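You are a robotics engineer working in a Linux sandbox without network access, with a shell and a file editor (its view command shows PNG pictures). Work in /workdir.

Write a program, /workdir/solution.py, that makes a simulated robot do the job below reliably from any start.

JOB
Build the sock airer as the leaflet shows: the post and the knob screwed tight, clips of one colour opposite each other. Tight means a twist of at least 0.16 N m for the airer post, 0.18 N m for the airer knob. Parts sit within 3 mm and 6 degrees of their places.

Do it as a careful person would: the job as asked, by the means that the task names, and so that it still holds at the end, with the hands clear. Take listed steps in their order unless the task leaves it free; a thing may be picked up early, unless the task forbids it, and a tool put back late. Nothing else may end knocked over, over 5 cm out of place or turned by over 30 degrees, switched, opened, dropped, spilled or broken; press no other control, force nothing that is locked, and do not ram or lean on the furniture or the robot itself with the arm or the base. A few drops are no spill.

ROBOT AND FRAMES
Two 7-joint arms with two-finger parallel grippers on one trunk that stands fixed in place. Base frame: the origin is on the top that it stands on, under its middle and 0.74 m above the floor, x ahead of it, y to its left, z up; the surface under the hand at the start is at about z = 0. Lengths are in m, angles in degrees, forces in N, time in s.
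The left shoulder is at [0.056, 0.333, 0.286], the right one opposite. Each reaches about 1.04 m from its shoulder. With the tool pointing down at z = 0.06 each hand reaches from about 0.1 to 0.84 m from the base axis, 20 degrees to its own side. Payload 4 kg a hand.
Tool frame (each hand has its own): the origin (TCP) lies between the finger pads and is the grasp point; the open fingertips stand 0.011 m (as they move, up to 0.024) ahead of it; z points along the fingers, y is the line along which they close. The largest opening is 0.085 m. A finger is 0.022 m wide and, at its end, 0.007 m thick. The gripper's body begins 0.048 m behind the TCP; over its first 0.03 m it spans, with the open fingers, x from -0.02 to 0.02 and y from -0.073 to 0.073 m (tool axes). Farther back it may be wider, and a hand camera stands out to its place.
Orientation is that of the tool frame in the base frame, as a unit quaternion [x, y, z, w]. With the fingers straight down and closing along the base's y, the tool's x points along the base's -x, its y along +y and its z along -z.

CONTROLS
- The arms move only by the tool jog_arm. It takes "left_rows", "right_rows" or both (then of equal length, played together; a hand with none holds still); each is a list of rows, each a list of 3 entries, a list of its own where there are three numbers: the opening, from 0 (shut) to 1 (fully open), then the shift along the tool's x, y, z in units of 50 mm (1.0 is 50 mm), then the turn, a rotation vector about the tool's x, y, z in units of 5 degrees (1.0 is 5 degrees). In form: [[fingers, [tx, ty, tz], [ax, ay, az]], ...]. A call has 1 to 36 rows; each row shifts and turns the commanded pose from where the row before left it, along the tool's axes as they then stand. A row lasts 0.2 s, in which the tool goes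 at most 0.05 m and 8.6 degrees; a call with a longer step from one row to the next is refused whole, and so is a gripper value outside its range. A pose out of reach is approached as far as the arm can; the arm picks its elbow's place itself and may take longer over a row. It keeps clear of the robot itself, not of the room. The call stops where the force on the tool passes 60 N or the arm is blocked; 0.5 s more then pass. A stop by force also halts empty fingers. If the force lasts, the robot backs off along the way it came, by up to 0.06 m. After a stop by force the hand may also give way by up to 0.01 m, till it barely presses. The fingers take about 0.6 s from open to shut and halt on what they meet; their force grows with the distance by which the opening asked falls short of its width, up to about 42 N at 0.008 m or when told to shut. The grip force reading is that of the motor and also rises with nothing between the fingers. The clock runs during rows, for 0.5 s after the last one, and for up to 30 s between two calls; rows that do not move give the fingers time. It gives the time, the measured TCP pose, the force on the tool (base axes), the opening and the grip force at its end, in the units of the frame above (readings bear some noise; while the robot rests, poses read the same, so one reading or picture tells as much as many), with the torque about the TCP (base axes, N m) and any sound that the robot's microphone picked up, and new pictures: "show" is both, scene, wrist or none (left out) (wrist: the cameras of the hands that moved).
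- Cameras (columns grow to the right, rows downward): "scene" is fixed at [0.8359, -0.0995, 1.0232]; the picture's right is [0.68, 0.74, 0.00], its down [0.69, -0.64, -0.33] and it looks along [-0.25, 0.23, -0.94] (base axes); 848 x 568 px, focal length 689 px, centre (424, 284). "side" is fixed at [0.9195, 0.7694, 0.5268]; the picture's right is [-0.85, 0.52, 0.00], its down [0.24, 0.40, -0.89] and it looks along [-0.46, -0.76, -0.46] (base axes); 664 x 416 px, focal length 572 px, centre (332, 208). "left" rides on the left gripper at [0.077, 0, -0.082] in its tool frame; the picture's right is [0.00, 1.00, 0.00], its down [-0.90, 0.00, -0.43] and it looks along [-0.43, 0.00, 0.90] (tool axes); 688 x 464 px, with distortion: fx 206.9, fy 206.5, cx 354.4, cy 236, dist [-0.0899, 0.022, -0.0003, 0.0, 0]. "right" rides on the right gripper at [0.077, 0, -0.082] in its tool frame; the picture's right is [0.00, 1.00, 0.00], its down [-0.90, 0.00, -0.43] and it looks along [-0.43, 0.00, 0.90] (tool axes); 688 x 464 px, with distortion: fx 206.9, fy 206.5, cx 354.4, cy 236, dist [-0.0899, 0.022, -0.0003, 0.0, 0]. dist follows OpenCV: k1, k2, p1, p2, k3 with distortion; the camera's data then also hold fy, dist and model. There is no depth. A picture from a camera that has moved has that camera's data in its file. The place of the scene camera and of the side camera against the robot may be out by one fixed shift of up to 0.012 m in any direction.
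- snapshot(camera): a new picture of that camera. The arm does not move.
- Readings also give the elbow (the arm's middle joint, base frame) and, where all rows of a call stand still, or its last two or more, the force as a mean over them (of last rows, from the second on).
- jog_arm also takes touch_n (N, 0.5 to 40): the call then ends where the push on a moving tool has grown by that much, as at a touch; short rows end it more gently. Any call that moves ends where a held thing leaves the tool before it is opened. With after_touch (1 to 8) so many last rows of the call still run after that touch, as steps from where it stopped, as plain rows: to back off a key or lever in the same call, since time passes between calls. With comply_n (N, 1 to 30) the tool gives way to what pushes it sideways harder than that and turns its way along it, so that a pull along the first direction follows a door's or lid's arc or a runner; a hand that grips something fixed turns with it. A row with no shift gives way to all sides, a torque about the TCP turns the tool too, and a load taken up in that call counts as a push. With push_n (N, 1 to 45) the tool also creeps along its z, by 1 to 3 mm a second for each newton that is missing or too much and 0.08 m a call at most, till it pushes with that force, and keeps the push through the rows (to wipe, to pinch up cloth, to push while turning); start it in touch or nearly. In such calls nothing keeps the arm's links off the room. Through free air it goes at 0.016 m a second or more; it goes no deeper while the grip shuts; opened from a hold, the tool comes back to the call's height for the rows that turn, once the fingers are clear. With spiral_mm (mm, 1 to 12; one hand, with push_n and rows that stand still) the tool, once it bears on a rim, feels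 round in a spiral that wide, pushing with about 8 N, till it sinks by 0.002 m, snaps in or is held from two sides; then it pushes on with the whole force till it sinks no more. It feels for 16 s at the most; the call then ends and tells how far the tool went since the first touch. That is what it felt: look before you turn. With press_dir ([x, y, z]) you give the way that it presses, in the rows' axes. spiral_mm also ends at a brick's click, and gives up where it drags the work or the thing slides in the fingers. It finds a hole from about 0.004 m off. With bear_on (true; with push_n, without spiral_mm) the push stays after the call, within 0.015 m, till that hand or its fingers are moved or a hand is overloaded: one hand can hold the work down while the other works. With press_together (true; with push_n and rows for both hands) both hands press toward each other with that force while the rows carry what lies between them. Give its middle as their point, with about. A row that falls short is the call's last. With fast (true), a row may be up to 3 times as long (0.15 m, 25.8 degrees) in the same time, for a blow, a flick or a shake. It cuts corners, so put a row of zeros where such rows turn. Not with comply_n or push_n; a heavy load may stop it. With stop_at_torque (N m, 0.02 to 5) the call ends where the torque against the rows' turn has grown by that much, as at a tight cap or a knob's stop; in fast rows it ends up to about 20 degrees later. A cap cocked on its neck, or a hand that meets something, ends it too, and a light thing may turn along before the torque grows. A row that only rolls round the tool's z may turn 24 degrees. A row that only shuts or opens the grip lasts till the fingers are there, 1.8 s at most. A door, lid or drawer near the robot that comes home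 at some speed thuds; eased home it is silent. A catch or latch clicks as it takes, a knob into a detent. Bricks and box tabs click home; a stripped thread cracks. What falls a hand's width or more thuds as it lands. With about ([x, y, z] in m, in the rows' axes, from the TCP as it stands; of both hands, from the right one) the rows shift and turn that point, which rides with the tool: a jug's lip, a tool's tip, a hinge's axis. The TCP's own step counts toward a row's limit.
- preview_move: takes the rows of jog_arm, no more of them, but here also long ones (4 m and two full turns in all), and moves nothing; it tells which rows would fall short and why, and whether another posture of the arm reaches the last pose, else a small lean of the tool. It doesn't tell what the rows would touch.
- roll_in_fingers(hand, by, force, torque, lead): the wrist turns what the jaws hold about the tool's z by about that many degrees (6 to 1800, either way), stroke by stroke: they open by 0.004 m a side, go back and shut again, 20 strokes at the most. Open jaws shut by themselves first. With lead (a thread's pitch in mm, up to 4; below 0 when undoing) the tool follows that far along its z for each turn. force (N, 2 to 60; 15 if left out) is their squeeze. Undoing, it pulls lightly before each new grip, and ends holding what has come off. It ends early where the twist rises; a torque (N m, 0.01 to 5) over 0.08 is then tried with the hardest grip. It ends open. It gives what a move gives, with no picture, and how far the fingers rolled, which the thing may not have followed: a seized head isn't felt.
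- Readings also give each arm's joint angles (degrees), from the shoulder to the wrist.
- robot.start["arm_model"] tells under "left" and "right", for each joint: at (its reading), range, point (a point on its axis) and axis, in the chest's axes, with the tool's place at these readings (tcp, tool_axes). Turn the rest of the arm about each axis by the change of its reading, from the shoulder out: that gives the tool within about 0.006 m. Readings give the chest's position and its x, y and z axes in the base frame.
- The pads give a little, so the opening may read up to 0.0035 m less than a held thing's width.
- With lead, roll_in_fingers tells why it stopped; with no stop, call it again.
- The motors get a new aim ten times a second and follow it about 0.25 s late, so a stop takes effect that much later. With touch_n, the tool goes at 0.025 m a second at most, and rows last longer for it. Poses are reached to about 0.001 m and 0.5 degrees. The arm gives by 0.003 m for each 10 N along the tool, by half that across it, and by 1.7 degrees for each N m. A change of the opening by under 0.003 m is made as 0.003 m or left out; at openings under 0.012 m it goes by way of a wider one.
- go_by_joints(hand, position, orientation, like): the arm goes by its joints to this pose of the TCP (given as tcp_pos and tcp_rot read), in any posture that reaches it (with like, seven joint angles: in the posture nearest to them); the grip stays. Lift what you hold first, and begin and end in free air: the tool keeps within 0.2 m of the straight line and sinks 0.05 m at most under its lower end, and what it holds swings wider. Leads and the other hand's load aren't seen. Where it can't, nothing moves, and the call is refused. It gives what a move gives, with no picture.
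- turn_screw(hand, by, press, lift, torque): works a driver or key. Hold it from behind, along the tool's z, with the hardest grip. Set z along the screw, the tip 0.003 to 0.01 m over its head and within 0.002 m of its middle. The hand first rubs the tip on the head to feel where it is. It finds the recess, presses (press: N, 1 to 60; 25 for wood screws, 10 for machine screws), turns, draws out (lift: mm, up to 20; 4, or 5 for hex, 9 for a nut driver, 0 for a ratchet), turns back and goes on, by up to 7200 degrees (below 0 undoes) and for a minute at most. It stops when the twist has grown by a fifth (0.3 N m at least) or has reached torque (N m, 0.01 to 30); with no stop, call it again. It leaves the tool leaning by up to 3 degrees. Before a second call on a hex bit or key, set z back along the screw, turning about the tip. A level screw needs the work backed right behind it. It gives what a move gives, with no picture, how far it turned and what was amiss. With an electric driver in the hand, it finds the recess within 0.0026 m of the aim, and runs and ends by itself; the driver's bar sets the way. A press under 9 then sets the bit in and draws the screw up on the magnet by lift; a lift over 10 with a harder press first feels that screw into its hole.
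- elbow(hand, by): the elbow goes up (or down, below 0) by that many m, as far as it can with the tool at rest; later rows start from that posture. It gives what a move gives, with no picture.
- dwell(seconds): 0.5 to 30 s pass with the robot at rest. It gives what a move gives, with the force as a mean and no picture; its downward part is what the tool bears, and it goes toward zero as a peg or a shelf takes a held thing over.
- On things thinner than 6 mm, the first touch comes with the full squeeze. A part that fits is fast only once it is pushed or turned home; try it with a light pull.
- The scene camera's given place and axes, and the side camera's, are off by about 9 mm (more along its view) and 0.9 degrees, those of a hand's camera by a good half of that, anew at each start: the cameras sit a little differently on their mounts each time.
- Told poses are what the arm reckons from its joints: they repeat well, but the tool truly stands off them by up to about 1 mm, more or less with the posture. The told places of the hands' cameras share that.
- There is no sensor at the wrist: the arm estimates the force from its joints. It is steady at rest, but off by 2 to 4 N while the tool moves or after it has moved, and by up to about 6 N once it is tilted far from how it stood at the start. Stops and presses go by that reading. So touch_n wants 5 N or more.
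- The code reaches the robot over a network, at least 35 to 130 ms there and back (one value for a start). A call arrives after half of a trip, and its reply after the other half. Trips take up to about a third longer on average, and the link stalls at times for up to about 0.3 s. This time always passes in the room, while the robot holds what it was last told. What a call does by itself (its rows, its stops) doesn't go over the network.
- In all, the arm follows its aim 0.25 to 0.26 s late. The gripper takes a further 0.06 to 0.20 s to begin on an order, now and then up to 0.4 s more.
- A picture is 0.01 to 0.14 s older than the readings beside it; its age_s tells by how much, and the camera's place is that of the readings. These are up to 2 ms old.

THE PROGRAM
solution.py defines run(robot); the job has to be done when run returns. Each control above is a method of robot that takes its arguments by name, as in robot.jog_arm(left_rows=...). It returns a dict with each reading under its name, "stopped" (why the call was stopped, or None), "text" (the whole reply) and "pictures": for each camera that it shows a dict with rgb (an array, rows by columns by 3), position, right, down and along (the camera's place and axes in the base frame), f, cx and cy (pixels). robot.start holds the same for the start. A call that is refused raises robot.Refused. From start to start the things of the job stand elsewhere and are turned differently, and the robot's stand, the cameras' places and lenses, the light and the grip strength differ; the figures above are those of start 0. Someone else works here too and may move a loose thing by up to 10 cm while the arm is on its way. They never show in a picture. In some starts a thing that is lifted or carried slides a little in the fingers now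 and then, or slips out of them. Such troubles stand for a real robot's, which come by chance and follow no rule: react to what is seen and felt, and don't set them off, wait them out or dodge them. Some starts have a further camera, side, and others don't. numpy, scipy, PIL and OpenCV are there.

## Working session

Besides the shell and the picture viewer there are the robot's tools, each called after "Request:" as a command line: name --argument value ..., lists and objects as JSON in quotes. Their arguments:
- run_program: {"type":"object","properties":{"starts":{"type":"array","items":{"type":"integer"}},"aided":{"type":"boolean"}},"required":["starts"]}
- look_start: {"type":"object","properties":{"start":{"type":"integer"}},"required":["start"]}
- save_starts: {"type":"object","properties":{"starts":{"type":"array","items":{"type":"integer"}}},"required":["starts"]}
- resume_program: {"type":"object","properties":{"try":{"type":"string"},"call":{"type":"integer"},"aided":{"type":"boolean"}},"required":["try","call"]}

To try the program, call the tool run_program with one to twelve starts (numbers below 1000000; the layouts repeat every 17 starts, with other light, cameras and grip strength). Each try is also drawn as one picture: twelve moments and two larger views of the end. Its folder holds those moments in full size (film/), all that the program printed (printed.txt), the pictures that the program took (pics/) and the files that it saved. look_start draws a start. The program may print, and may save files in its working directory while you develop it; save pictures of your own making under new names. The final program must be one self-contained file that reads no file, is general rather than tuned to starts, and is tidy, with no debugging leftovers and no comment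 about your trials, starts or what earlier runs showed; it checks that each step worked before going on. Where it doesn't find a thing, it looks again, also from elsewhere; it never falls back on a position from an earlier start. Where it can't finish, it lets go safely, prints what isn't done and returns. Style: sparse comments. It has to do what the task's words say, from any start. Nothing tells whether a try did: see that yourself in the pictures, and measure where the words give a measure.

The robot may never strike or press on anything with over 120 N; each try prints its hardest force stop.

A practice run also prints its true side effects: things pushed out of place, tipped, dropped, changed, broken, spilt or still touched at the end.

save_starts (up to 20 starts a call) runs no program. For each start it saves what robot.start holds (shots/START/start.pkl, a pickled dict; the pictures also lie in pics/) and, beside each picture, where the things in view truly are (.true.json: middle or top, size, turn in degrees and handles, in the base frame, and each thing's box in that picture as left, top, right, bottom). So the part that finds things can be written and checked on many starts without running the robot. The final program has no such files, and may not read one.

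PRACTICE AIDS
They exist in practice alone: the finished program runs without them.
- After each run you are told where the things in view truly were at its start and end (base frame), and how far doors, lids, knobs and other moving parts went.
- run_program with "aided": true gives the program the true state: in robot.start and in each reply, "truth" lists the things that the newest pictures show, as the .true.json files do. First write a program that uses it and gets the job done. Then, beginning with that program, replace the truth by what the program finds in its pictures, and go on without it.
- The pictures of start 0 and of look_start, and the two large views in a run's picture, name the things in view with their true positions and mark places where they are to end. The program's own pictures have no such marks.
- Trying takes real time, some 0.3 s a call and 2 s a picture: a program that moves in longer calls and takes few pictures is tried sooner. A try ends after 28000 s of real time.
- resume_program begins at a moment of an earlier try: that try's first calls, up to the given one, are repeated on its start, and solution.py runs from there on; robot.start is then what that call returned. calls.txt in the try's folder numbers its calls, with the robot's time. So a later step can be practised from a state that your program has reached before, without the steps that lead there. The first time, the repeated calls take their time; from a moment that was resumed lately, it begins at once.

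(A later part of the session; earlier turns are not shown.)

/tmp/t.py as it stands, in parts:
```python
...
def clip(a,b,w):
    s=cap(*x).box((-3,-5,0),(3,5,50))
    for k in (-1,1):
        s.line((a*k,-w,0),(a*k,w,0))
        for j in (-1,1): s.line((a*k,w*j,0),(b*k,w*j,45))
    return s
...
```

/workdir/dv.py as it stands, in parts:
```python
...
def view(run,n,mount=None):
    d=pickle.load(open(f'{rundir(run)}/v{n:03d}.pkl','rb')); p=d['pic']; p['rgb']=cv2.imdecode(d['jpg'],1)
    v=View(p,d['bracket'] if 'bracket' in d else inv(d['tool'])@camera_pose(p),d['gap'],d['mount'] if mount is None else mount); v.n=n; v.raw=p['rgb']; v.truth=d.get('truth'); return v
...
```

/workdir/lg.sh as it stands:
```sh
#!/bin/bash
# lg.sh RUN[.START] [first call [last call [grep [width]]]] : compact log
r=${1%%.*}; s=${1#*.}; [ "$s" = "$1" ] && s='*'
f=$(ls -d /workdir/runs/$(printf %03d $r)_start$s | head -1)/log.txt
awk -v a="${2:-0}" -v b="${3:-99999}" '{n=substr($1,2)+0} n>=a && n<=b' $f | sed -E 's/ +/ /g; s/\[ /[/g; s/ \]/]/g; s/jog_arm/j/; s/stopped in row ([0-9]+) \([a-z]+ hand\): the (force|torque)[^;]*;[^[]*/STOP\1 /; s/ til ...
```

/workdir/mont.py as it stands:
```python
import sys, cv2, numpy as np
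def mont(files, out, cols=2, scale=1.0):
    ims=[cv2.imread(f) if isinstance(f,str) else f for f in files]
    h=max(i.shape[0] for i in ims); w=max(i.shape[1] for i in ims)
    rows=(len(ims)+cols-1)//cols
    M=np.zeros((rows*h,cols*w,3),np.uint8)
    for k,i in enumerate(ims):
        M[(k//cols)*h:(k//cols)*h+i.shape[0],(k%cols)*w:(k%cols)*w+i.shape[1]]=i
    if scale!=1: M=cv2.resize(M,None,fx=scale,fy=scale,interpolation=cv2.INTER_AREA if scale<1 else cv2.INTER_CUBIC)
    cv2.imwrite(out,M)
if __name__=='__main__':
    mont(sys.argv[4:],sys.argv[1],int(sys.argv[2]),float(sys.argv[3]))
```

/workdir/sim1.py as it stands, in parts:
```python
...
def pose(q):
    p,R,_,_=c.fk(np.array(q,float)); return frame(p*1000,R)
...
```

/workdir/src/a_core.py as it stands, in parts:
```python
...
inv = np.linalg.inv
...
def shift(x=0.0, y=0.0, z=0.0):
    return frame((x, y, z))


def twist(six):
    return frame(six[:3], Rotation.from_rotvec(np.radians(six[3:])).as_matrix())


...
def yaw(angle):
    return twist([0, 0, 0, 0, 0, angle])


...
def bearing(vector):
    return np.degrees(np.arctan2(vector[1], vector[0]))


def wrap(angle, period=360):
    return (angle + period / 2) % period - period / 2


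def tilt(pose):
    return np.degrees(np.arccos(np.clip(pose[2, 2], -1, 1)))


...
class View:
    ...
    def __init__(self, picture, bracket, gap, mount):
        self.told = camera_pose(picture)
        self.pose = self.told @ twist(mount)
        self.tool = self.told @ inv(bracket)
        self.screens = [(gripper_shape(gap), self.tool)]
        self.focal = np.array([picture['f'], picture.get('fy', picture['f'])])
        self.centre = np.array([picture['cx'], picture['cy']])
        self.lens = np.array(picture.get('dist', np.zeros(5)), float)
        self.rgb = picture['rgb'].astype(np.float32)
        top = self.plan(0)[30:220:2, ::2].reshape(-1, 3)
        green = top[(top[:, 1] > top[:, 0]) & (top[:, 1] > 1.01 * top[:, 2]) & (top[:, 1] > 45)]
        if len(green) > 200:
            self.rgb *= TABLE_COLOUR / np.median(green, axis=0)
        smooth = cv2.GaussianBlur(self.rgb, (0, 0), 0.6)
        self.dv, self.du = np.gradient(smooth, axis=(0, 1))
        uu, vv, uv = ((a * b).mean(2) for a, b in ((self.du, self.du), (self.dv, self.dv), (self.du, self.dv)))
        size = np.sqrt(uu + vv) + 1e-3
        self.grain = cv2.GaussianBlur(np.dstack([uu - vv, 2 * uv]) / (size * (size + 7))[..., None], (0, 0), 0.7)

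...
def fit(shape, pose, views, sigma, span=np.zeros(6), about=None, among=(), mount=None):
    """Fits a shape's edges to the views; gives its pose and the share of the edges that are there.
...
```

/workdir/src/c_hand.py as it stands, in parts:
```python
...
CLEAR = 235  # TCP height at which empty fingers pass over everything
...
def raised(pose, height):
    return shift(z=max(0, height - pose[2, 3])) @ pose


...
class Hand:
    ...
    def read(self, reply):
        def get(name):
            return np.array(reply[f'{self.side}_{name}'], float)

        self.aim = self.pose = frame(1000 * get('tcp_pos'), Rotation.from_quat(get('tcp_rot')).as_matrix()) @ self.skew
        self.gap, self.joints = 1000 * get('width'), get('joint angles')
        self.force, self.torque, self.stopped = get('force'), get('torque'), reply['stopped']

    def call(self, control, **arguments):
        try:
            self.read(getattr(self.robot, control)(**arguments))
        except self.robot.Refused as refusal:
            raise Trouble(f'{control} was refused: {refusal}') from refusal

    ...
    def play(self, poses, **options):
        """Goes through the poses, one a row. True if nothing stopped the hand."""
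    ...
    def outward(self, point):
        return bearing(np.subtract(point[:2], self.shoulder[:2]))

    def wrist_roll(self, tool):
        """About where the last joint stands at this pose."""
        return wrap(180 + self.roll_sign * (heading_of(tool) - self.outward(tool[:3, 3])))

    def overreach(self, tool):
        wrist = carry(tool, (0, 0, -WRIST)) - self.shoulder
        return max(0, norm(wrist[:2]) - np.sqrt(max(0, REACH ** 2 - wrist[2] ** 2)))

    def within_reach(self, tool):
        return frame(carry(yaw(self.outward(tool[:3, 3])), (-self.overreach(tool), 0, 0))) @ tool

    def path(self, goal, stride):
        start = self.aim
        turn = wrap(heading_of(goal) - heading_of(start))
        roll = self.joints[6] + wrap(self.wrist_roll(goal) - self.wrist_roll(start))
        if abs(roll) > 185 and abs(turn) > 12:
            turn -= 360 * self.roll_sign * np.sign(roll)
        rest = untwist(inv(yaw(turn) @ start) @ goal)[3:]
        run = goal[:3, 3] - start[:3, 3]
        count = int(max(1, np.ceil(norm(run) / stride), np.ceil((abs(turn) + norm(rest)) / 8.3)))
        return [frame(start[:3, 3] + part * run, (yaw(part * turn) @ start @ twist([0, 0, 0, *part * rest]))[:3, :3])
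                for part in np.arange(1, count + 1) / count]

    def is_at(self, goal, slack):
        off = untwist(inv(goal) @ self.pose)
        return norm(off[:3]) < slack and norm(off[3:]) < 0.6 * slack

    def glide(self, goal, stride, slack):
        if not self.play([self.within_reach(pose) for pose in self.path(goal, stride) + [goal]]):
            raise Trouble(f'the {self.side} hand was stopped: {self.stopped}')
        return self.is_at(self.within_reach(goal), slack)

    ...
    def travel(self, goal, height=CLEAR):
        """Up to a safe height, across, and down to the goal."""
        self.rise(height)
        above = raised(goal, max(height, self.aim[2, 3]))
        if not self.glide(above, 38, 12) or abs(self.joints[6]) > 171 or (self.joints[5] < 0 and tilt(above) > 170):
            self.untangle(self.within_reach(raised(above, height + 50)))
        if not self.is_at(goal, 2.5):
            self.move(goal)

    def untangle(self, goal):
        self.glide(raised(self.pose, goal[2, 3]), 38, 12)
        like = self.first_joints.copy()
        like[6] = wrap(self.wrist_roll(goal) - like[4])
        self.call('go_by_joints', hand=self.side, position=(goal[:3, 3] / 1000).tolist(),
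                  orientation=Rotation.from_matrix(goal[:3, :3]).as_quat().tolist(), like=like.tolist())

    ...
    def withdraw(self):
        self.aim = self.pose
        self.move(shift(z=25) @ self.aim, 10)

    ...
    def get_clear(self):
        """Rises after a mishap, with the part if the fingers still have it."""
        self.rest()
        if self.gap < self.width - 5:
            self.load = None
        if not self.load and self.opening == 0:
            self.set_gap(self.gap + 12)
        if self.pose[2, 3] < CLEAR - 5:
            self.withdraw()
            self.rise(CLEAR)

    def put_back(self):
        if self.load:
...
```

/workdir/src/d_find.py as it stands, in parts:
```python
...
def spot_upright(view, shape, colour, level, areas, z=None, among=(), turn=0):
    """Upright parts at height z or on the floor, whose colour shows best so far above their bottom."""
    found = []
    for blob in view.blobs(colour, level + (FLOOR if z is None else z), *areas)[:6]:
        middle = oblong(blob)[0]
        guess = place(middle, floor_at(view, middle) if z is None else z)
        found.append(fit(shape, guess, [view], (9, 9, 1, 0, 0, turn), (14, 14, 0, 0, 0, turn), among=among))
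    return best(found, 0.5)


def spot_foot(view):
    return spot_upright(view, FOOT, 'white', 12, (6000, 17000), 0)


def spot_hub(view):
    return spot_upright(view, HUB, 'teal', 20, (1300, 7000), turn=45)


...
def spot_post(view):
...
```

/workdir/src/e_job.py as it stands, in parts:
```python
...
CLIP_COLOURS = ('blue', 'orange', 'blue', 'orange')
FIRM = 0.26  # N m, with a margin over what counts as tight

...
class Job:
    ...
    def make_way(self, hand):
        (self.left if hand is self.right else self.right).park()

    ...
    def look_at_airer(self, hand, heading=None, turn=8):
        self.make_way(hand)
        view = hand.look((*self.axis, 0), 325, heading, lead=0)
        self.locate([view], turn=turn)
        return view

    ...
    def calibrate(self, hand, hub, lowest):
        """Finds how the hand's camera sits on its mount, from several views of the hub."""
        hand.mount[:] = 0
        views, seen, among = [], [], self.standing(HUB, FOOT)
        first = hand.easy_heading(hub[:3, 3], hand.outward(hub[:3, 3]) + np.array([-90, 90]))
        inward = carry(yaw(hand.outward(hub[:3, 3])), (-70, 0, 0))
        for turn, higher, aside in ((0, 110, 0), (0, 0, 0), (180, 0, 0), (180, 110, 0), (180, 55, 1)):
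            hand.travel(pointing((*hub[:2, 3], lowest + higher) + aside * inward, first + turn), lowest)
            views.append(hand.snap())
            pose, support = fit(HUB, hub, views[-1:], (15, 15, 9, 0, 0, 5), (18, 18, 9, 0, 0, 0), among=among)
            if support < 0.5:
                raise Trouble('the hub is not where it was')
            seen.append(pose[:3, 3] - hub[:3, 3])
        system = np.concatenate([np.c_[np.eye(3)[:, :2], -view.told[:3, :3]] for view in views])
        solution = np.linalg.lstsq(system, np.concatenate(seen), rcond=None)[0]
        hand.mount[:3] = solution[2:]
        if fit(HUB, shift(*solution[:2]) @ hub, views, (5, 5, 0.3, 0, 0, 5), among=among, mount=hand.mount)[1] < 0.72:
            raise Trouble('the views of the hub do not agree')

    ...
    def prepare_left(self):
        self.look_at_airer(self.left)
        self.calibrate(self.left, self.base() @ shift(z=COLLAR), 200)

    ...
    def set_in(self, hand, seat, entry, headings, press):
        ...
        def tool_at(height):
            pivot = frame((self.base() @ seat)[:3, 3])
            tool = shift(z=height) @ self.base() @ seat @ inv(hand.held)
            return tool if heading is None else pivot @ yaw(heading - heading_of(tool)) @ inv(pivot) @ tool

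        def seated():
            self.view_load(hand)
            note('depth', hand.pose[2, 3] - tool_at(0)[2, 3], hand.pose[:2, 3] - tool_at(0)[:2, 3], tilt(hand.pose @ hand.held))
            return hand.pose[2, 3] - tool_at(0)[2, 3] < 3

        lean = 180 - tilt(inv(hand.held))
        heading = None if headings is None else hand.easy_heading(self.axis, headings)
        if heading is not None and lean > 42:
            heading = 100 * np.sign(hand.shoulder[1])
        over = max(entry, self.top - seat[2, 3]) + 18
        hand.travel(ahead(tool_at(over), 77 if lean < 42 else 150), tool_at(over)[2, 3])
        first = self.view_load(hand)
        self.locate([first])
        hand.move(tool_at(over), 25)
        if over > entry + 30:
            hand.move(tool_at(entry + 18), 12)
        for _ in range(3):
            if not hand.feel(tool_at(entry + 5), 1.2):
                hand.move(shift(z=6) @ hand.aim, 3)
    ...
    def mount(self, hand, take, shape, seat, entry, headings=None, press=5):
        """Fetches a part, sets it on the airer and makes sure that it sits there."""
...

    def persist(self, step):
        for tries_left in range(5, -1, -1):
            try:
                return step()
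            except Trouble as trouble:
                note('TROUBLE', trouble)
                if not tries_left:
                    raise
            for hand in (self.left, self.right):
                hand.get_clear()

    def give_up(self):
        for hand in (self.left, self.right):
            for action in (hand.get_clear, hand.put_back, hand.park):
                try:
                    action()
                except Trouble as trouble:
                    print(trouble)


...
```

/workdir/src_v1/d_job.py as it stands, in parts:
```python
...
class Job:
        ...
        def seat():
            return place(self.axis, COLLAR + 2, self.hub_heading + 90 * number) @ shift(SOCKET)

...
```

```bash
cd /workdir; python3 - <<'EOF'
p='src/c_hand.py'; s=open(p).read()
s=s.replace("""        roll = self.joints[6] + wrap(self.wrist_roll(goal) - self.wrist_roll(start))
        if abs(roll) > 185 and abs(turn) > 12:
""","""        both = self.joints[4] + self.joints[6]
        roll = both + wrap(self.wrist_roll(start) - both) - np.clip(self.joints[4], -35, 35)
        roll += self.roll_sign * (turn - wrap(self.outward(goal[:3, 3]) - self.outward(start[:3, 3])))
        if abs(roll) > 185 and abs(turn) > 12:
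""")
s=s.replace("""        if not self.glide(above, 38, 12) or abs(self.joints[6]) > 171 or (self.joints[5] < 0 and tilt(above) > 170):
            self.untangle(self.within_reach(raised(above, height + 50)))
""","""        if not self.glide(above, 38, 12):
            self.unwind()
            self.glide(above, 38, 12)
        if not self.is_at(self.within_reach(above), 12) or (self.joints[5] < 0 and tilt(above) > 170):
            self.untangle(self.within_reach(raised(above, height + 50)))
        if self.elbow < 470 or abs(self.joints[6]) > 171:
            self.call('elbow', hand=self.side, by=0.15 if self.elbow < 470 else -0.03)
""")
s=s.replace("""    def untangle(self, goal):
""","""    def unwind(self):
        \"\"\"Rolls the wrist back from the end of its range.\"\"\"
        if abs(self.joints[6]) > 170:
            self.play([self.aim @ yaw(self.roll_sign * np.sign(self.joints[6]) * angle) for angle in range(8, 48, 8)])

    def untangle(self, goal):
        self.unwind()
""")
s=s.replace("get('width'), get('joint angles')","get('width'), get('joint angles')\n        self.elbow = 1000 * get('elbow')[2]")
s=s.replace("        if self.pose[2, 3] < CLEAR - 5:\n            self.withdraw()\n","        if self.pose[2, 3] < CLEAR - 5:\n            self.glide(shift(z=25) @ self.pose, 10, 3)\n            if self.pose[2, 3] > 150:\n                self.unwind()\n")
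open(p,'w').write(s)
p='src/e_job.py'; s=open(p).read()
a=s.index("    def persist("); b=s.index("    def give_up(")
s=s[:a]+'''    def persist(self, step):
        for attempt in range(ATTEMPTS):
            try:
                for hand in (self.left, self.right) if attempt else ():
                    hand.get_clear()
                return step()
            except Trouble as trouble:
                note('TROUBLE', trouble)
                if attempt == ATTEMPTS - 1:
                    raise

'''+s[b:]
s=s.replace("FIRM = 0.26","ATTEMPTS = 6\nFIRM = 0.26")
s=s.replace("""        self.look_at_airer(self.left)
        self.calibrate(self.left""","""        self.look_at_airer(self.right)
        self.make_way(self.left)
        self.calibrate(self.left""")
s=s.replace("(15, 15, 9, 0, 0, 5), (18, 18, 9, 0, 0, 0)","(15, 15, 12, 0, 0, 5), (20, 20, 18, 0, 0, 0)")
s=s.replace("""            heading = 100 * np.sign(hand.shoulder[1])
        over = max(entry, self.top - seat[2, 3]) + 18
""","""            for heading in np.sign(hand.shoulder[1]) * np.array([70, 85, 100]):
                if not hand.overreach(shift(30) @ tool_at(over)):
                    break
""").replace("""        lean = 180 - tilt(inv(hand.held))
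""","""        lean, over = 180 - tilt(inv(hand.held)), max(entry, self.top - seat[2, 3]) + 18
""")
open(p,'w').write(s)
p='src/a_core.py'; s=open(p).read()
s=s.replace("        self.pose = self.told @ twist(mount)\n","        self.pose = self.told @ twist(mount)\n        self.depth_doubt = 0 if mount.any() else 15\n")
open(p,'w').write(s)
p='src/d_find.py'; s=open(p).read()
s=s.replace("""        found.append(fit(shape, guess, [view], (9, 9, 1, 0, 0, turn), (14, 14, 0, 0, 0, turn), among=among))""","""        found.append(fit(shape, guess, [view], (9, 9, 1 + view.depth_doubt, 0, 0, turn),
                         (14, 14, view.depth_doubt, 0, 0, turn), among=among))""")
open(p,'w').write(s)
EOF
grep -n "elbow" src/c_hand.py; python3 - <<'EOF'
from dv import *
for run in ('31.18','31.20','31.25','31.30','27'):
    v=view(run,1); v2=view(run,2); t=time.time()
    print(run,[p[:3,3] for p in spot_foot(v)],[(p[:3,3],round(bearing(p[:2,0]))) for p in spot_hub(v2)],[tilt(p) for p in spot_post(v2)],time.time()-t)
EOF
```

```text
41:        self.elbow = 1000 * get('elbow')[2]
128:        if self.elbow < 470 or abs(self.joints[6]) > 171:
129:            self.call('elbow', hand=self.side, by=0.15 if self.elbow < 470 else -0.03)
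31.18 [array([459.57, -36.22,  -0.56])] [(array([ 464.18, -297.28,    3.19]), -2)] [np.float64(86.80674413816614)] 0.5795807838439941
31.20 [array([462.49, -17.71,  -3.14])] [(array([ 460.23, -286.84,    2.31]), 27)] [np.float64(87.31067139057131)] 0.442781925201416
31.25 [array([485.8 ,  -5.57,  -3.81])] [(array([ 472.7 , -265.83,   -1.61]), 4)] [np.float64(86.93470680219184)] 0.5223376750946045
31.30 [array([ 524.07, -105.26,   -4.25])] [(array([ 490.93, -376.7 ,   -1.03]), 6)] [np.float64(87.07931700234246)] 0.4611654281616211
27 [array([488.86,   4.26,  -9.32])] [(array([ 476.51, -262.47,   -6.62]), -24)] [np.float64(0.0)] 0.3057522773742676
```

```bash
cd /workdir; python3 - <<'EOF'
p='src/c_hand.py'; s=open(p).read()
s=s.replace("""        if self.elbow < 470 or abs(self.joints[6]) > 171:
            self.call('elbow', hand=self.side, by=0.15 if self.elbow < 470 else -0.03)
""","""        if self.elbow < 470:
            self.call('elbow', hand=self.side, by=0.1)
""")
open(p,'w').write(s)
EOF
```

```text
(no output)
```

Request:
run_program --starts '[18,20,30,25,19,21,28,32]' --aided true

```text
start 18: the program ran to its end; ended at 1055 s after 596 calls; force stops 0; side effects: none; picture: runs/032_start18/film.png
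truly, at the start (base frame, m): airer foot middle [0.462, -0.037, 0.021], turned -161.0 degrees; airer hub middle [0.466, -0.299, 0.014], turned 88.0 degrees; airer arm middle [0.606, 0.176, 0.07], turned 89.0 degrees; orange sock clip middle [0.607, 0.278, 0.047], turned 89.0 degrees; airer arm middle [0.55, 0.177, 0.07], turned 89.0 degrees; blue sock clip middle [0.495, 0.28, 0.047], turned 89.0 degrees; airer arm middle [0.494, 0.178, 0.07], turned 89.0 degrees; orange sock clip middle [0.551, 0.279, 0.047], turned 89.0 degrees; airer arm middle [0.438, 0.179, 0.07], turned 89.0 degrees; blue sock clip middle [0.439, 0.281, 0.047], turned 89.0 degrees; lock disc middle [0.555, -0.305, 0.009], turned 65.0 degrees; airer post middle [0.476, -0.433, 0.019], turned -20.0 degrees; airer knob middle [0.593, -0.373, 0.019], turned -122.0 degrees; airer arm tray middle [0.522, 0.219, 0.037], turned 89.0 degrees; sock airer leaflet middle [0.214, 0.023, 0.133], turned 95.0 degrees; airer post tray middle [0.524, -0.351, 0.009], turned 88.0 degrees
truly, at the end (base frame, m): airer foot middle [0.463, -0.037, 0.021], turned 173.0 degrees; airer hub middle [0.464, -0.037, 0.128], turned 74.0 degrees; airer arm middle [0.401, -0.019, 0.134], turned 164.0 degrees; orange sock clip middle [0.434, -0.136, 0.121], turned 68.0 degrees; airer arm middle [0.445, -0.099, 0.134], turned -107.0 degrees; blue sock clip middle [0.563, -0.065, 0.121], turned 80.0 degrees; airer arm middle [0.482, 0.025, 0.134], turned 74.0 degrees; orange sock clip middle [0.492, 0.063, 0.121], turned 87.0 degrees; airer arm middle [0.526, -0.054, 0.134], turned -16.0 degrees; blue sock clip middle [0.365, -0.009, 0.121], turned 63.0 degrees; lock disc middle [0.463, -0.038, 0.153], turned 114.0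 degrees; airer post middle [0.463, -0.037, 0.1], turned -106.0 degrees; airer knob middle [0.463, -0.037, 0.177], turned -117.0 degrees; airer arm tray middle [0.522, 0.219, 0.037], turned 89.0 degrees; airer post tray middle [0.524, -0.351, 0.009], turned 88.0 degrees; sock airer leaflet middle [0.214, 0.023, 0.133], turned 95.0 degrees
[556 t1018 p103] NOTE TROUBLE a orange clip is not in its eye
[564 t1026 p105] NOTE TROUBLE a orange clip is not in its eye
[572 t1033 p107] NOTE TROUBLE a orange clip is not in its eye
[580 t1041 p109] NOTE TROUBLE a orange clip is not in its eye
[588 t1048 p111] NOTE TROUBLE a orange clip is not in its eye
[596 t1055 p113] NOTE TROUBLE a orange clip is not in its eye
[596 t1055 p113] FAIL Trouble('a orange clip is not in its eye') ['File "/workdir/dev.py", line 72, in main', 'kdir/src/e_job.py", line 418, in persist', 'rkdir/src/e_job.py", line 396, in finish']
[596 t1055 p113] FAIL Trouble('a orange

start 20: the program ran to its end; ended at 1062 s after 577 calls; force stops 0; side effects: none; picture: runs/032_start20/film.png
truly, at the start (base frame, m): airer foot middle [0.469, -0.014, 0.021], turned -152.0 degrees; airer hub middle [0.467, -0.287, 0.014], turned 117.0 degrees; airer arm middle [0.608, 0.184, 0.07], turned 90.0 degrees; orange sock clip middle [0.608, 0.285, 0.047], turned 90.0 degrees; airer arm middle [0.552, 0.184, 0.07], turned 90.0 degrees; blue sock clip middle [0.496, 0.285, 0.047], turned 90.0 degrees; airer arm middle [0.496, 0.184, 0.07], turned 90.0 degrees; orange sock clip middle [0.552, 0.285, 0.047], turned 90.0 degrees; airer arm middle [0.44, 0.184, 0.07], turned 90.0 degrees; blue sock clip middle [0.44, 0.285, 0.047], turned 90.0 degrees; lock disc middle [0.597, -0.267, 0.009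], turned 175.0 degrees; airer post middle [0.48, -0.404, 0.019], turned 156.0 degrees; airer knob middle [0.595, -0.35, 0.019], turned -124.0 degrees; airer arm tray middle [0.524, 0.225, 0.037], turned 90.0 degrees; sock airer leaflet middle [0.216, 0.008, 0.133], turned 83.0 degrees; airer post tray middle [0.526, -0.326, 0.009], turned 83.0 degrees
truly, at the end (base frame, m): airer foot middle [0.467, -0.016, 0.021], turned -156.0 degrees; airer hub middle [0.467, -0.016, 0.128], turned -173.0 degrees; airer arm middle [0.403, -0.024, 0.134], turned -173.0 degrees; orange sock clip middle [0.481, -0.117, 0.121], turned 74.0 degrees; airer arm middle [0.476, -0.079, 0.134], turned -82.0 degrees; blue sock clip middle [0.365, -0.028, 0.121], turned 70.0 degrees; airer arm middle [0.46, 0.049, 0.134], turned 97.0 degrees; orange sock clip middle [0.455, 0.088, 0.121], turned 88.0 degrees; airer arm middle [0.531, -0.007, 0.134], turned 8.0 degrees; blue sock clip middle [0.569, -0.002, 0.121], turned 86.0 degrees; lock disc middle [0.467, -0.015, 0.153], turned -128.0 degrees; airer post middle [0.467, -0.016, 0.1], turned -73.0 degrees; airer knob middle [0.467, -0.015, 0.177], turned -102.0 degrees; airer post tray middle [0.538, -0.321, 0.009], turned 82.0 degrees; blue pyjama top middle [0.496, 0.729, 0.035], its own corners (two of the hem, then the upper outer ends) [[0.472, 0.789, 0.001], [0.519, 0.738, 0.001], [0.485, 0.623, 0.001], [0.457, 0.704, 0.001]], the middle of its top edge [0.475, 0.713, 0.077], 17% lying open; airer arm tray middle [0.524, 0.225, 0.037], turned 90.0 degrees
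[118 t258 p21] NOTE TROUBLE the fingers did not close on the part
[489 t929 p87] NOTE TROUBLE the part does not sit in its place
[577 t1062 p103]     jog_arm l 2  [452.2

start 30: the program ran to its end; ended at 1256 s after 694 calls; force stops 0; side effects: none; picture: runs/032_start30/film.png
truly, at the start (base frame, m): airer foot middle [0.528, -0.095, 0.021], turned 163.0 degrees; airer hub middle [0.499, -0.369, 0.014], turned -84.0 degrees; airer arm middle [0.621, 0.138, 0.07], turned 99.0 degrees; orange sock clip middle [0.606, 0.238, 0.047], turned 99.0 degrees; airer arm middle [0.566, 0.13, 0.07], turned 99.0 degrees; blue sock clip middle [0.495, 0.222, 0.047], turned 99.0 degrees; airer arm middle [0.511, 0.121, 0.07], turned 99.0 degrees; orange sock clip middle [0.551, 0.23, 0.047], turned 99.0 degrees; airer arm middle [0.455, 0.113, 0.07], turned 99.0 degrees; blue sock clip middle [0.44, 0.213, 0.047], turned 99.0 degrees; lock disc middle [0.586, -0.329, 0.009], turned 98.0 degrees; airer post middle [0.554, -0.462, 0.019], turned 3.0 degrees; airer knob middle [0.6, -0.428, 0.023], turned 98.0 degrees; airer arm tray middle [0.532, 0.166, 0.037], turned 99.0 degrees; sock airer leaflet middle [0.223, 0.0, 0.133], turned 93.0 degrees; airer post tray middle [0.534, -0.388, 0.009], turned 98.0 degrees
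truly, at the end (base frame, m): airer foot middle [0.523, -0.095, 0.021], turned 143.0 degrees; airer hub middle [0.523, -0.095, 0.128], turned -108.0 degrees; airer arm middle [0.462, -0.075, 0.134], turned 162.0 degrees; orange sock clip middle [0.555, 0.004, 0.121], turned 90.0 degrees; airer arm middle [0.503, -0.156, 0.134], turned -108.0 degrees; blue sock clip middle [0.425, -0.062, 0.121], turned 76.0 degrees; airer arm middle [0.543, -0.033, 0.134], turned 72.0 degrees; orange sock clip middle [0.49, -0.193, 0.121], turned 133.0 degrees; airer arm middle [0.585, -0.114, 0.134], turned -17.0 degrees; blue sock clip middle [0.621, -0.125, 0.121], turned 145.0 degrees; lock disc middle [0.523, -0.095, 0.153], turned 77.0 degrees; airer post middle [0.523, -0.095, 0.1], turned -91.0 degrees; airer knob middle [0.523, -0.095, 0.177], turned 93.0 degrees; airer arm tray middle [0.504, 0.123, 0.037], turned 94.0 degrees; sock airer leaflet middle [0.223, 0.0, 0.133], turned 93.0 degrees; airer post tray middle [0.534, -0.388, 0.009], turned 98.0 degrees
[347 t615 p64] NOTE TROUBLE the knob is not where it was
[359 t632 p66] NOTE TROUBLE the knob is not where it was
[369 t649 p67] NOTE TROUBLE the right hand was stopped: stopped in row 2 (right hand): the held thing left the tool; the commanded pose is now the measured one
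[510 t961 p90] NOTE TROUBLE the part does not go in
[623 t1144 p111] NOTE TROUBLE a blue clip is not in its eye
[637 t1166 p113] NOTE TROUBLE a blue clip is not in its eye
[651 t1188 p115] NOTE TROUBLE a blue clip is not in its eye
[666 t1212 p117] NOTE TROUBLE a blue clip is not in its eye
[680 t1234 p119] NOTE TROUBLE a blue clip is not in its eye
[694 t1256 p121] NOTE TROUBLE a blue clip is not in its eye
[694 t1256 p121] FAIL Trouble('a blue clip is not in its eye') ['File "/workdir/dev.py", line 72, in main', 'kdir/src/e_job.py", line 418, in persist', 'rkdir/src/e_job.py", line 396, in finish']
[694 t1256 p121] FAIL Trouble('a blue cl

start 25: the program ran to its end; ended at 1124 s after 607 calls; force stops 0; side effects: none; picture: runs/032_start25/film.png
truly, at the start (base frame, m): airer foot middle [0.477, -0.005, 0.021], turned -97.0 degrees; airer hub middle [0.466, -0.261, 0.014], turned 94.0 degrees; airer arm middle [0.59, 0.219, 0.07], turned 80.0 degrees; orange sock clip middle [0.607, 0.319, 0.047], turned 80.0 degrees; airer arm middle [0.534, 0.229, 0.07], turned 80.0 degrees; blue sock clip middle [0.497, 0.338, 0.047], turned 80.0 degrees; airer arm middle [0.479, 0.239, 0.07], turned 80.0 degrees; orange sock clip middle [0.552, 0.329, 0.047], turned 80.0 degrees; airer arm middle [0.424, 0.248, 0.07], turned 80.0 degrees; blue sock clip middle [0.442, 0.348, 0.047], turned 80.0 degrees; lock disc middle [0.557, -0.243, 0.009], turned 116.0 degrees; airer post middle [0.504, -0.354, 0.019], turned 61.0 degrees; airer knob middle [0.609, -0.305, 0.019], turned 38.0 degrees; airer arm tray middle [0.514, 0.274, 0.037], turned 80.0 degrees; sock airer leaflet middle [0.214, -0.05, 0.133], turned 99.0 degrees; airer post tray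 middle [0.529, -0.306, 0.009], turned 94.0 degrees
truly, at the end (base frame, m): airer foot middle [0.479, -0.004, 0.021], turned -103.0 degrees; airer hub middle [0.48, -0.004, 0.128], turned 103.0 degrees; airer arm middle [0.493, -0.067, 0.134], turned -79.0 degrees; orange sock clip middle [0.458, 0.098, 0.121], turned 79.0 degrees; airer arm middle [0.417, -0.017, 0.134], turned -168.0 degrees; blue sock clip middle [0.58, 0.02, 0.121], turned 79.0 degrees; airer arm middle [0.466, 0.06, 0.134], turned 102.0 degrees; orange sock clip middle [0.501, -0.104, 0.121], turned 65.0 degrees; airer arm middle [0.543, 0.011, 0.134], turned 13.0 degrees; blue sock clip middle [0.379, -0.025, 0.121], turned 61.0 degrees; lock disc middle [0.48, -0.004, 0.153], turned 104.0 degrees; airer post middle [0.479, -0.004, 0.1], turned -76.0 degrees; airer knob middle [0.479, -0.004, 0.177], turned -104.0 degrees; airer arm tray middle [0.513, 0.274, 0.037], turned 80.0 degrees; airer post tray middle [0.529, -0.306, 0.009], turned 94.0 degrees; sock airer leaflet middle [0.214, -0.05, 0.133], turned 99.0 degrees
[229 t454 p43] NOTE TROUBLE the part does not sit in its place
[370 t678 p68] NOTE TROUBLE the part does not sit in its place
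[567 t1086 p101] NOTE TROUBLE a blue clip is not in its eye
[575 t1094 p103] NOTE TROUBLE a blue clip is not in its eye
[583 t1101 p105] NOTE TROUBLE a blue clip is not in its eye
[591 t1109 p107] NOTE TROUBLE a blue clip is not in its eye
[599 t1116 p109] NOTE TROUBLE a blue clip is not in its eye
[607 t1124 p111] NOTE TROUBLE a blue clip is not in its eye
[607 t1124 p111] FAIL Trouble('a blue clip is not in its eye') ['File "/workdir/dev.py", line 72, in main', 'kdir/src/e_job.py", line 418, in persist', 'rkdir/src/e_job.py", line 396, in finish']
[607 t1124 p111] FAIL Trouble('a blue cl

start 19: the program ran to its end; ended at 1066 s after 591 calls; force stops 0; side effects: none; picture: runs/032_start19/film.png
truly, at the start (base frame, m): airer foot middle [0.461, -0.013, 0.021], turned -174.0 degrees; airer hub middle [0.414, -0.225, 0.014], turned 90.0 degrees; airer arm middle [0.562, 0.24, 0.07], turned 91.0 degrees; orange sock clip middle [0.561, 0.341, 0.047], turned 91.0 degrees; airer arm middle [0.506, 0.239, 0.07], turned 91.0 degrees; blue sock clip middle [0.449, 0.34, 0.047], turned 91.0 degrees; airer arm middle [0.45, 0.239, 0.07], turned 91.0 degrees; orange sock clip middle [0.505, 0.341, 0.047], turned 91.0 degrees; airer arm middle [0.394, 0.238, 0.07], turned 91.0 degrees; blue sock clip middle [0.393, 0.34, 0.047], turned 91.0 degrees; lock disc middle [0.534, -0.225, 0.009], turned 90.0 degrees; airer post middle [0.485, -0.285, 0.019], turned 109.0 degrees; airer knob middle [0.534, -0.325, 0.023], turned 90.0 degrees; airer arm tray middle [0.477, 0.28, 0.037], turned 91.0 degrees; sock airer leaflet middle [0.2, 0.005, 0.133], turned 82.0 degrees; airer post tray middle [0.474, -0.275, 0.009], turned 90.0 degrees
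truly, at the end (base frame, m): airer foot middle [0.46, -0.013, 0.021], turned 135.0 degrees; airer hub middle [0.46, -0.013, 0.128], turned 70.0 degrees; airer arm middle [0.438, -0.074, 0.134], turned -110.0 degrees; orange sock clip middle [0.424, -0.11, 0.121], turned 69.0 degrees; airer arm middle [0.399, 0.009, 0.134], turned 160.0 degrees; blue sock clip middle [0.363, 0.023, 0.121], turned 75.0 degrees; airer arm middle [0.483, 0.047, 0.134], turned 70.0 degrees; orange sock clip middle [0.496, 0.084, 0.121], turned 91.0 degrees; airer arm middle [0.521, -0.035, 0.134], turned -20.0 degrees; blue sock clip middle [0.557, -0.048, 0.121], turned 83.0 degrees; lock disc middle [0.46, -0.014, 0.153], turned 45.0 degrees; airer post middle [0.46, -0.013, 0.1], turned -120.0 degrees; airer knob middle [0.46, -0.013, 0.177], turned 78.0 degrees; airer arm tray middle [0.477, 0.28, 0.037], turned 90.0 degrees; sock airer leaflet middle [0.2, 0.005, 0.133], turned 82.0 degrees; airer post tray middle [0.474, -0.275, 0.009], turned 90.0 degrees
[309 t553 p58] NOTE TROUBLE the airer is not where it was
[551 t1028 p99] NOTE TROUBLE a orange clip is not in its eye
[559 t1036 p101] NOTE TROUBLE a orange clip is not in its eye
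[567 t1043 p103] NOTE TROUBLE a orange clip is not in its eye
[575 t1051 p105] NOTE TROUBLE a orange clip is not in its eye
[583 t1058 p107] NOTE TROUBLE a orange clip is not in its eye
[591 t1066 p109] NOTE TROUBLE a orange clip is not in its eye
[591 t1066 p109] FAIL Trouble('a orange clip is not in its eye') ['File "/workdir/dev.py", line 72, in main', 'kdir/src/e_job.py", line 418, in persist', 'rkdir/src/e_job.py", line 396, in finish']
[591 t1066 p109] FAIL Trouble('a orange

start 21: the program ran to its end; ended at 1049 s after 580 calls; force stops 0; side effects: none; picture: runs/032_start21/film.png
truly, at the start (base frame, m): airer foot middle [0.528, 0.013, 0.021], turned 95.0 degrees; airer hub middle [0.489, -0.175, 0.014], turned -7.0 degrees; airer arm middle [0.613, 0.271, 0.07], turned 92.0 degrees; orange sock clip middle [0.609, 0.373, 0.047], turned 92.0 degrees; airer arm middle [0.557, 0.269, 0.07], turned 92.0 degrees; blue sock clip middle [0.497, 0.369, 0.047], turned 92.0 degrees; airer arm middle [0.501, 0.267, 0.07], turned 92.0 degrees; orange sock clip middle [0.553, 0.371, 0.047], turned 92.0 degrees; airer arm middle [0.445, 0.265, 0.07], turned 92.0 degrees; blue sock clip middle [0.442, 0.367, 0.047], turned 92.0 degrees; lock disc middle [0.596, -0.185, 0.009], turned 94.0 degrees; airer post middle [0.541, -0.32, 0.019], turned 7.0 degrees; airer knob middle [0.602, -0.285, 0.023], turned 94.0 degrees; sock airer leaflet middle [0.219, -0.047, 0.133], turned 99.0 degrees; airer arm tray middle [0.528, 0.31, 0.037], turned 92.0 degrees; airer post tray middle [0.539, -0.238, 0.009], turned 94.0 degrees
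truly, at the end (base frame, m): airer foot middle [0.529, 0.015, 0.021], turned 88.0 degrees; airer hub middle [0.53, 0.016, 0.128], turned 7.0 degrees; airer arm middle [0.537, -0.049, 0.134], turned -83.0 degrees; orange sock clip middle [0.517, 0.119, 0.121], turned 97.0 degrees; airer arm middle [0.465, 0.009, 0.134], turned -175.0 degrees; blue sock clip middle [0.632, 0.027, 0.121], turned 95.0 degrees; airer arm middle [0.522, 0.08, 0.134], turned 97.0 degrees; orange sock clip middle [0.543, -0.086, 0.121], turned 82.0 degrees; airer arm middle [0.594, 0.023, 0.134], turned 7.0 degrees; blue sock clip middle [0.427, 0.006, 0.121], turned 81.0 degrees; lock disc middle [0.529, 0.015, 0.153], turned 53.0 degrees; airer post middle [0.529, 0.015, 0.1], turned -71.0 degrees; airer knob middle [0.529, 0.015, 0.177], turned 105.0 degrees; airer arm tray middle [0.528, 0.31, 0.037], turned 92.0 degrees; sock airer leaflet middle [0.219, -0.047, 0.133], turned 99.0 degrees; airer post tray middle [0.539, -0.238, 0.009], turned 94.0 degrees
[540 t1011 p97] NOTE TROUBLE a orange clip is not in its eye
[548 t1019 p99] NOTE TROUBLE a orange clip is not in its eye
[556 t1026 p101] NOTE TROUBLE a orange clip is not in its eye
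[564 t1034 p103] NOTE TROUBLE a orange clip is not in its eye
[572 t1041 p105] NOTE TROUBLE a orange clip is not in its eye
[580 t1048 p107] NOTE TROUBLE a orange clip is not in its eye
[580 t1048 p107] FAIL Trouble('a orange clip is not in its eye') ['File "/workdir/dev.py", line 72, in main', 'kdir/src/e_job.py", line 418, in persist', 'rkdir/src/e_job.py", line 396, in finish']
[580 t1048 p107] FAIL Trouble('a orange

start 28: the program ran to its end; ended at 140 s after 94 calls; force stops 0; side effects: sa post is still touched; picture: runs/032_start28/film.png
truly, at the start (base frame, m): airer foot middle [0.507, -0.031, 0.021], turned -9.0 degrees; airer hub middle [0.493, -0.303, 0.014], turned -3.0 degrees; airer arm middle [0.608, 0.184, 0.07], turned 90.0 degrees; orange sock clip middle [0.608, 0.285, 0.047], turned 90.0 degrees; airer arm middle [0.552, 0.184, 0.07], turned 90.0 degrees; blue sock clip middle [0.496, 0.285, 0.047], turned 90.0 degrees; airer arm middle [0.496, 0.184, 0.07], turned 90.0 degrees; orange sock clip middle [0.552, 0.285, 0.047], turned 90.0 degrees; airer arm middle [0.44, 0.184, 0.07], turned 90.0 degrees; blue sock clip middle [0.44, 0.285, 0.047], turned 90.0 degrees; lock disc middle [0.592, -0.281, 0.009], turned 93.0 degrees; airer post middle [0.447, -0.367, 0.019], turned 64.0 degrees; airer knob middle [0.598, -0.38, 0.023], turned 93.0 degrees; sock airer leaflet middle [0.217, -0.048, 0.133], turned 86.0 degrees; airer arm tray middle [0.524, 0.225, 0.037], turned 90.0 degrees; airer post tray middle [0.535, -0.334, 0.009], turned 93.0 degrees
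truly, at the end (base frame, m): airer foot middle [0.507, -0.031, 0.021], turned -9.0 degrees; airer hub middle [0.493, -0.303, 0.014], turned -3.0 degrees; airer arm middle [0.608, 0.184, 0.07], turned 90.0 degrees; orange sock clip middle [0.608, 0.285, 0.047], turned 90.0 degrees; airer arm middle [0.552, 0.184, 0.07], turned 90.0 degrees; blue sock clip middle [0.496, 0.285, 0.047], turned 90.0 degrees; airer arm middle [0.496, 0.184, 0.07], turned 90.0 degrees; orange sock clip middle [0.552, 0.285, 0.047], turned 90.0 degrees; airer arm middle [0.44, 0.184, 0.07], turned 90.0 degrees; blue sock clip middle [0.44, 0.285, 0.047], turned 90.0 degrees; lock disc middle [0.592, -0.281, 0.009], turned 93.0 degrees; airer post middle [0.545, -0.173, 0.229], turned -111.0 degrees; airer knob middle [0.598, -0.38, 0.023], turned 93.0 degrees; airer post tray middle [0.535, -0.334, 0.009], turned 93.0 degrees; blue pyjama top middle [0.496, 0.729, 0.035], its own corners (two of the hem, then the upper outer ends) [[0.472, 0.789, 0.001], [0.519, 0.738, 0.001], [0.485, 0.623, 0.001], [0.457, 0.704, 0.001]], the middle of its top edge [0.474, 0.713, 0.077], 17% lying open; airer arm tray middle [0.524, 0.225, 0.037], turned 90.0 degrees
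[54 t80 p10] NOTE TROUBLE go_by_joints was refused: it found no way there; nothing moved
[62 t92 p10] NOTE TROUBLE go_by_joints was refused: it found no way there; nothing moved
[70 t104 p10] NOTE TROUBLE go_by_joints was refused: it found no way there; nothing moved
[78 t116 p10] NOTE TROUBLE go_by_joints was refused: it found no way there; nothing moved
[86 t128 p10] NOTE TROUBLE go_by_joints was refused: it found no way there; nothing moved
[94 t140 p10] NOTE TROUBLE go_by_joints was refused: it found no way there; nothing moved
[94 t140 p10] FAIL Trouble('go_by_joints was refused: it found no way there; nothing moved') ['workdir/src/c_hand.py", line 46, in call', 'File "/workdir/dev.py", line 24, in g', 't/tools/robot_link.py", line 67, in call', 'ools/robot_link.py", line 53, in _answer', 'File "/workdir/dev.py", line 72, in main', 'kdir/src/e_job.py", line 418, in persist', 'dir/src/e_job.py", line 316, in set_post', 'orkdir/src/e_job.py", line 266, in mount', 'rkdir/src/e_job.py", line 233, in set_in', 'kdir/src/c_hand.py", line 127, in travel', 'ir/src/c_hand.py", line 143, in untangle', 'workdir/src/c_hand.py", line 48, in call']
[94 t140 p10] FAIL Trouble('go_by_joints

start 32: the program ran to its end; ended at 1099 s after 596 calls; force stops 0; side effects: none; picture: runs/032_start32/film.png
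truly, at the start (base frame, m): airer foot middle [0.441, 0.117, 0.021], turned 54.0 degrees; airer hub middle [0.401, -0.16, 0.014], turned -11.0 degrees; airer arm middle [0.566, 0.33, 0.07], turned 84.0 degrees; orange sock clip middle [0.577, 0.431, 0.047], turned 84.0 degrees; airer arm middle [0.51, 0.336, 0.07], turned 84.0 degrees; blue sock clip middle [0.465, 0.443, 0.047], turned 84.0 degrees; airer arm middle [0.455, 0.342, 0.07], turned 84.0 degrees; orange sock clip middle [0.521, 0.437, 0.047], turned 84.0 degrees; airer arm middle [0.399, 0.348, 0.07], turned 84.0 degrees; blue sock clip middle [0.409, 0.449, 0.047], turned 84.0 degrees; lock disc middle [0.504, -0.135, 0.009], turned -107.0 degrees; airer post middle [0.475, -0.2, 0.019], turned -136.0 degrees; airer knob middle [0.534, -0.225, 0.023], turned 90.0 degrees; airer arm tray middle [0.487, 0.38, 0.037], turned 84.0 degrees; sock airer leaflet middle [0.175, 0.02, 0.133], turned 95.0 degrees; airer post tray middle [0.474, -0.175, 0.009], turned 90.0 degrees
truly, at the end (base frame, m): airer foot middle [0.441, 0.117, 0.021], turned 53.0 degrees; airer hub middle [0.441, 0.116, 0.128], turned 14.0 degrees; airer arm middle [0.457, 0.054, 0.134], turned -76.0 degrees; orange sock clip middle [0.466, 0.017, 0.121], turned 75.0 degrees; airer arm middle [0.378, 0.101, 0.134], turned -166.0 degrees; blue sock clip middle [0.541, 0.142, 0.121], turned 91.0 degrees; airer arm middle [0.426, 0.179, 0.134], turned 103.0 degrees; orange sock clip middle [0.417, 0.217, 0.121], turned 95.0 degrees; airer arm middle [0.504, 0.132, 0.134], turned 14.0 degrees; blue sock clip middle [0.341, 0.093, 0.121], turned 73.0 degrees; lock disc middle [0.441, 0.117, 0.153], turned -136.0 degrees; airer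 post middle [0.441, 0.117, 0.1], turned -70.0 degrees; airer knob middle [0.441, 0.117, 0.177], turned 91.0 degrees; airer arm tray middle [0.486, 0.38, 0.037], turned 84.0 degrees; sock airer leaflet middle [0.175, 0.02, 0.133], turned 95.0 degrees; airer post tray middle [0.477, -0.169, 0.009], turned 88.0 degrees
[107 t251 p19] NOTE TROUBLE the fingers did not close on the part
[556 t1058 p100] NOTE TROUBLE a orange clip is not in its eye
[564 t1067 p102] NOTE TROUBLE a blue clip is not in its eye
[572 t1075 p104] NOTE TROUBLE a blue clip is not in its eye
[580 t1083 p106] NOTE TROUBLE a blue clip is not in its eye
[588 t1091 p108] NOTE TROUBLE a blue clip is not in its eye
[596 t1099 p110] NOTE TROUBLE a blue clip is not in its eye
[596 t1099 p110] FAIL Trouble('a blue clip is not in its eye') ['File "/workdir/dev.py", line 72, in main', 'kdir/src/e_job.py", line 418, in persist', 'rkdir/src/e_job.py", line 396, in finish']
[596 t1099 p110] FAIL Trouble('a blue cl
```

```bash
cd /workdir; for s in 18 20 30 25 19 21 32; do echo == $s; ./lg.sh 32.$s 0 999 'NOTE (twist|skews|spiral)' 110 | head -9; done
```

```text
== 18
[95 t232 p17] NOTE twist 45.02 0.47 0.10 False
[387 t761 p71] NOTE twist 44.95 0.49 0.05 False
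[397 t774 p73] NOTE skews [-0.2 0.01 -0.16 -0.48] [463.58 -36.99] -15.69
[553 t1016 p102] NOTE skews [-0.12 -0.1 -0.23 -0.82] [463.48 -36.8] -15.68
[561 t1023 p104] NOTE skews [-0.03 0.04 -0.06 -0.88] [463.46 -37.01] -15.84
[569 t1031 p106] NOTE skews [-0.12 0.04 -0.25 -0.81] [463.68 -37.05] -15.77
[577 t1038 p108] NOTE skews [-0.01 -0.02 -0.14 -0.82] [463.44 -36.95] -15.81
[585 t1045 p110] NOTE skews [-0.09 -0.03 -0.27 -0.83] [463.18 -36.97] -15.77
[593 t1053 p112] NOTE skews [-0.13 0. -0.14 -0.84] [463.38 -37.14] -15.76
== 20
[96 t230 p18] NOTE twist 44.80 0.26 -0.04 False
[407 t801 p72] NOTE twist 45.24 0.45 0.04 False
[417 t814 p74] NOTE skews [-0.05 -0.46 -0.37 0.38] [466.86 -15.32] 7.16
[571 t1054 p102] NOTE skews [0.37 -0.43 -0.57 0.52] [466.61 -15.33] 7.09
== 30
[95 t236 p17] NOTE twist 45.00 0.30 0.04 False
[99 t242 p17] NOTE twist 2.53 -0.18 -0.05 True
[432 t833 p76] NOTE twist 44.51 0.29 -0.12 False
[440 t841 p78] NOTE skews [-0.17 -0.15 -0.11 -0.3] [522.05 -94.64] -17.84
[617 t1134 p110] NOTE skews [1. -0.04 -0.28 -0.28] [522.14 -94.66] -17.85
[631 t1156 p112] NOTE skews [0.88 -0.02 -0.28 -0.22] [521.85 -94.79] -17.86
[645 t1178 p114] NOTE skews [0.89 -0.02 -0.29 -0.25] [521.94 -94.87] -17.83
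[659 t1200 p116] NOTE skews [0.89 -0.05 -0.3 -0.31] [522.03 -94.69] -17.84
[674 t1224 p118] NOTE skews [0.91 -0.03 -0.26 -0.3] [522.02 -94.69] -17.85
== 25
[91 t230 p16] NOTE twist 45.13 0.00 -0.06 False
[95 t245 p16] NOTE twist 44.52 0.25 -0.06 False
[221 t446 p41] NOTE spiral None
[398 t816 p71] NOTE twist 44.73 0.10 -0.29 False
[408 t829 p73] NOTE skews [0.06 -0.5 -0.66 -2.19] [479.45 -2.89] 12.10
[419 t844 p74] NOTE skews [0.05 -0.6 -0.55 -1.71] [479.7 -3.1] 12.68
[564 t1083 p100] NOTE skews [0.26 -0.37 -0.71 -1.46] [479.62 -2.71] 12.69
[572 t1091 p102] NOTE skews [0.31 -0.42 -0.57 -1.22] [479.63 -2.91] 12.61
[580 t1099 p104] NOTE skews [0.31 -0.43 -0.54 -1.22] [479.66 -3.08] 12.60
== 19
[92 t226 p17] NOTE twist 45.00 0.51 0.05 False
[388 t765 p70] NOTE twist 44.57 0.00 -0.10 False
[392 t775 p70] NOTE twist 14.86 -0.03 0.02 True
[402 t788 p72] NOTE skews [-0.05 -0.63 -0.49 -0.35] [459.97 -13.64] -19.75
[548 t1025 p98] NOTE skews [0.17 -0.23 -0.23 -0.12] [460.25 -13.9] -20.03
[556 t1033 p100] NOTE skews [0.08 -0.31 -0.27 -0.22] [460.17 -13.75] -19.96
[564 t1041 p102] NOTE skews [0.19 -0.27 -0.15 -0.12] [460.18 -13.83] -20.01
[572 t1048 p104] NOTE skews [0.18 -0.2 -0.13 -0.1] [460.02 -13.68] -20.05
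[580 t1056 p106] NOTE skews [0.24 -0.19 -0.14 -0.05] [460.11 -13.57] -20.12
== 21
[95 t233 p17] NOTE twist 45.01 -0.08 -0.13 False
[99 t245 p17] NOTE twist 31.44 0.02 0.10 True
[382 t761 p68] NOTE twist 44.66 0.23 -0.13 False
[392 t774 p70] NOTE skews [0. -0.11 -1.48 -0.27] [529.46 16.03] 6.92
[537 t1009 p96] NOTE skews [-0.02 -0.09 -1.33 0.42] [529.38 15.86] 6.92
[545 t1016 p98] NOTE skews [0.08 0.05 -1.24 0.51] [529.48 15.73] 6.81
[553 t1024 p100] NOTE skews [-0.04 -0.07 -1.32 0.45] [529.64 15.87] 6.90
[561 t1031 p102] NOTE skews [-0.02 -0.08 -1.38 0.4] [529.32 15.8] 6.93
[569 t1038 p104] NOTE skews [-0. -0.07 -1.41 0.44] [529.54 15.89] 6.92
== 32
[90 t228 p16] NOTE twist 25.57 0.04 0.21 True
[393 t794 p69] NOTE twist 33.77 0.53 0.22 True
[403 t809 p71] NOTE skews [-0.21 -0.27 -0.21 -0.33] [440.8 116.07] 13.99
[553 t1056 p99] NOTE skews [-0.03 -0.98 -0.37 -0.12] [440.82 116.17] 13.86
[561 t1064 p101] NOTE skews [-0.15 -0.99 -0.46 -0.16] [441.1 116.3] 13.96
[569 t1072 p103] NOTE skews [-0.15 -0.91 -0.42 -0.07] [441.16 116.14] 13.92
[577 t1080 p105] NOTE skews [-0.09 -0.92 -0.41 -0.13] [441.09 116.15] 13.92
[585 t1088 p107] NOTE skews [-0.13 -0.95 -0.42 -0.13] [441.06 116.16] 13.95
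[593 t1096 p109] NOTE skews [-0.14 -0.89 -0.41 -0.1] [441.23 116.26] 13.90
```

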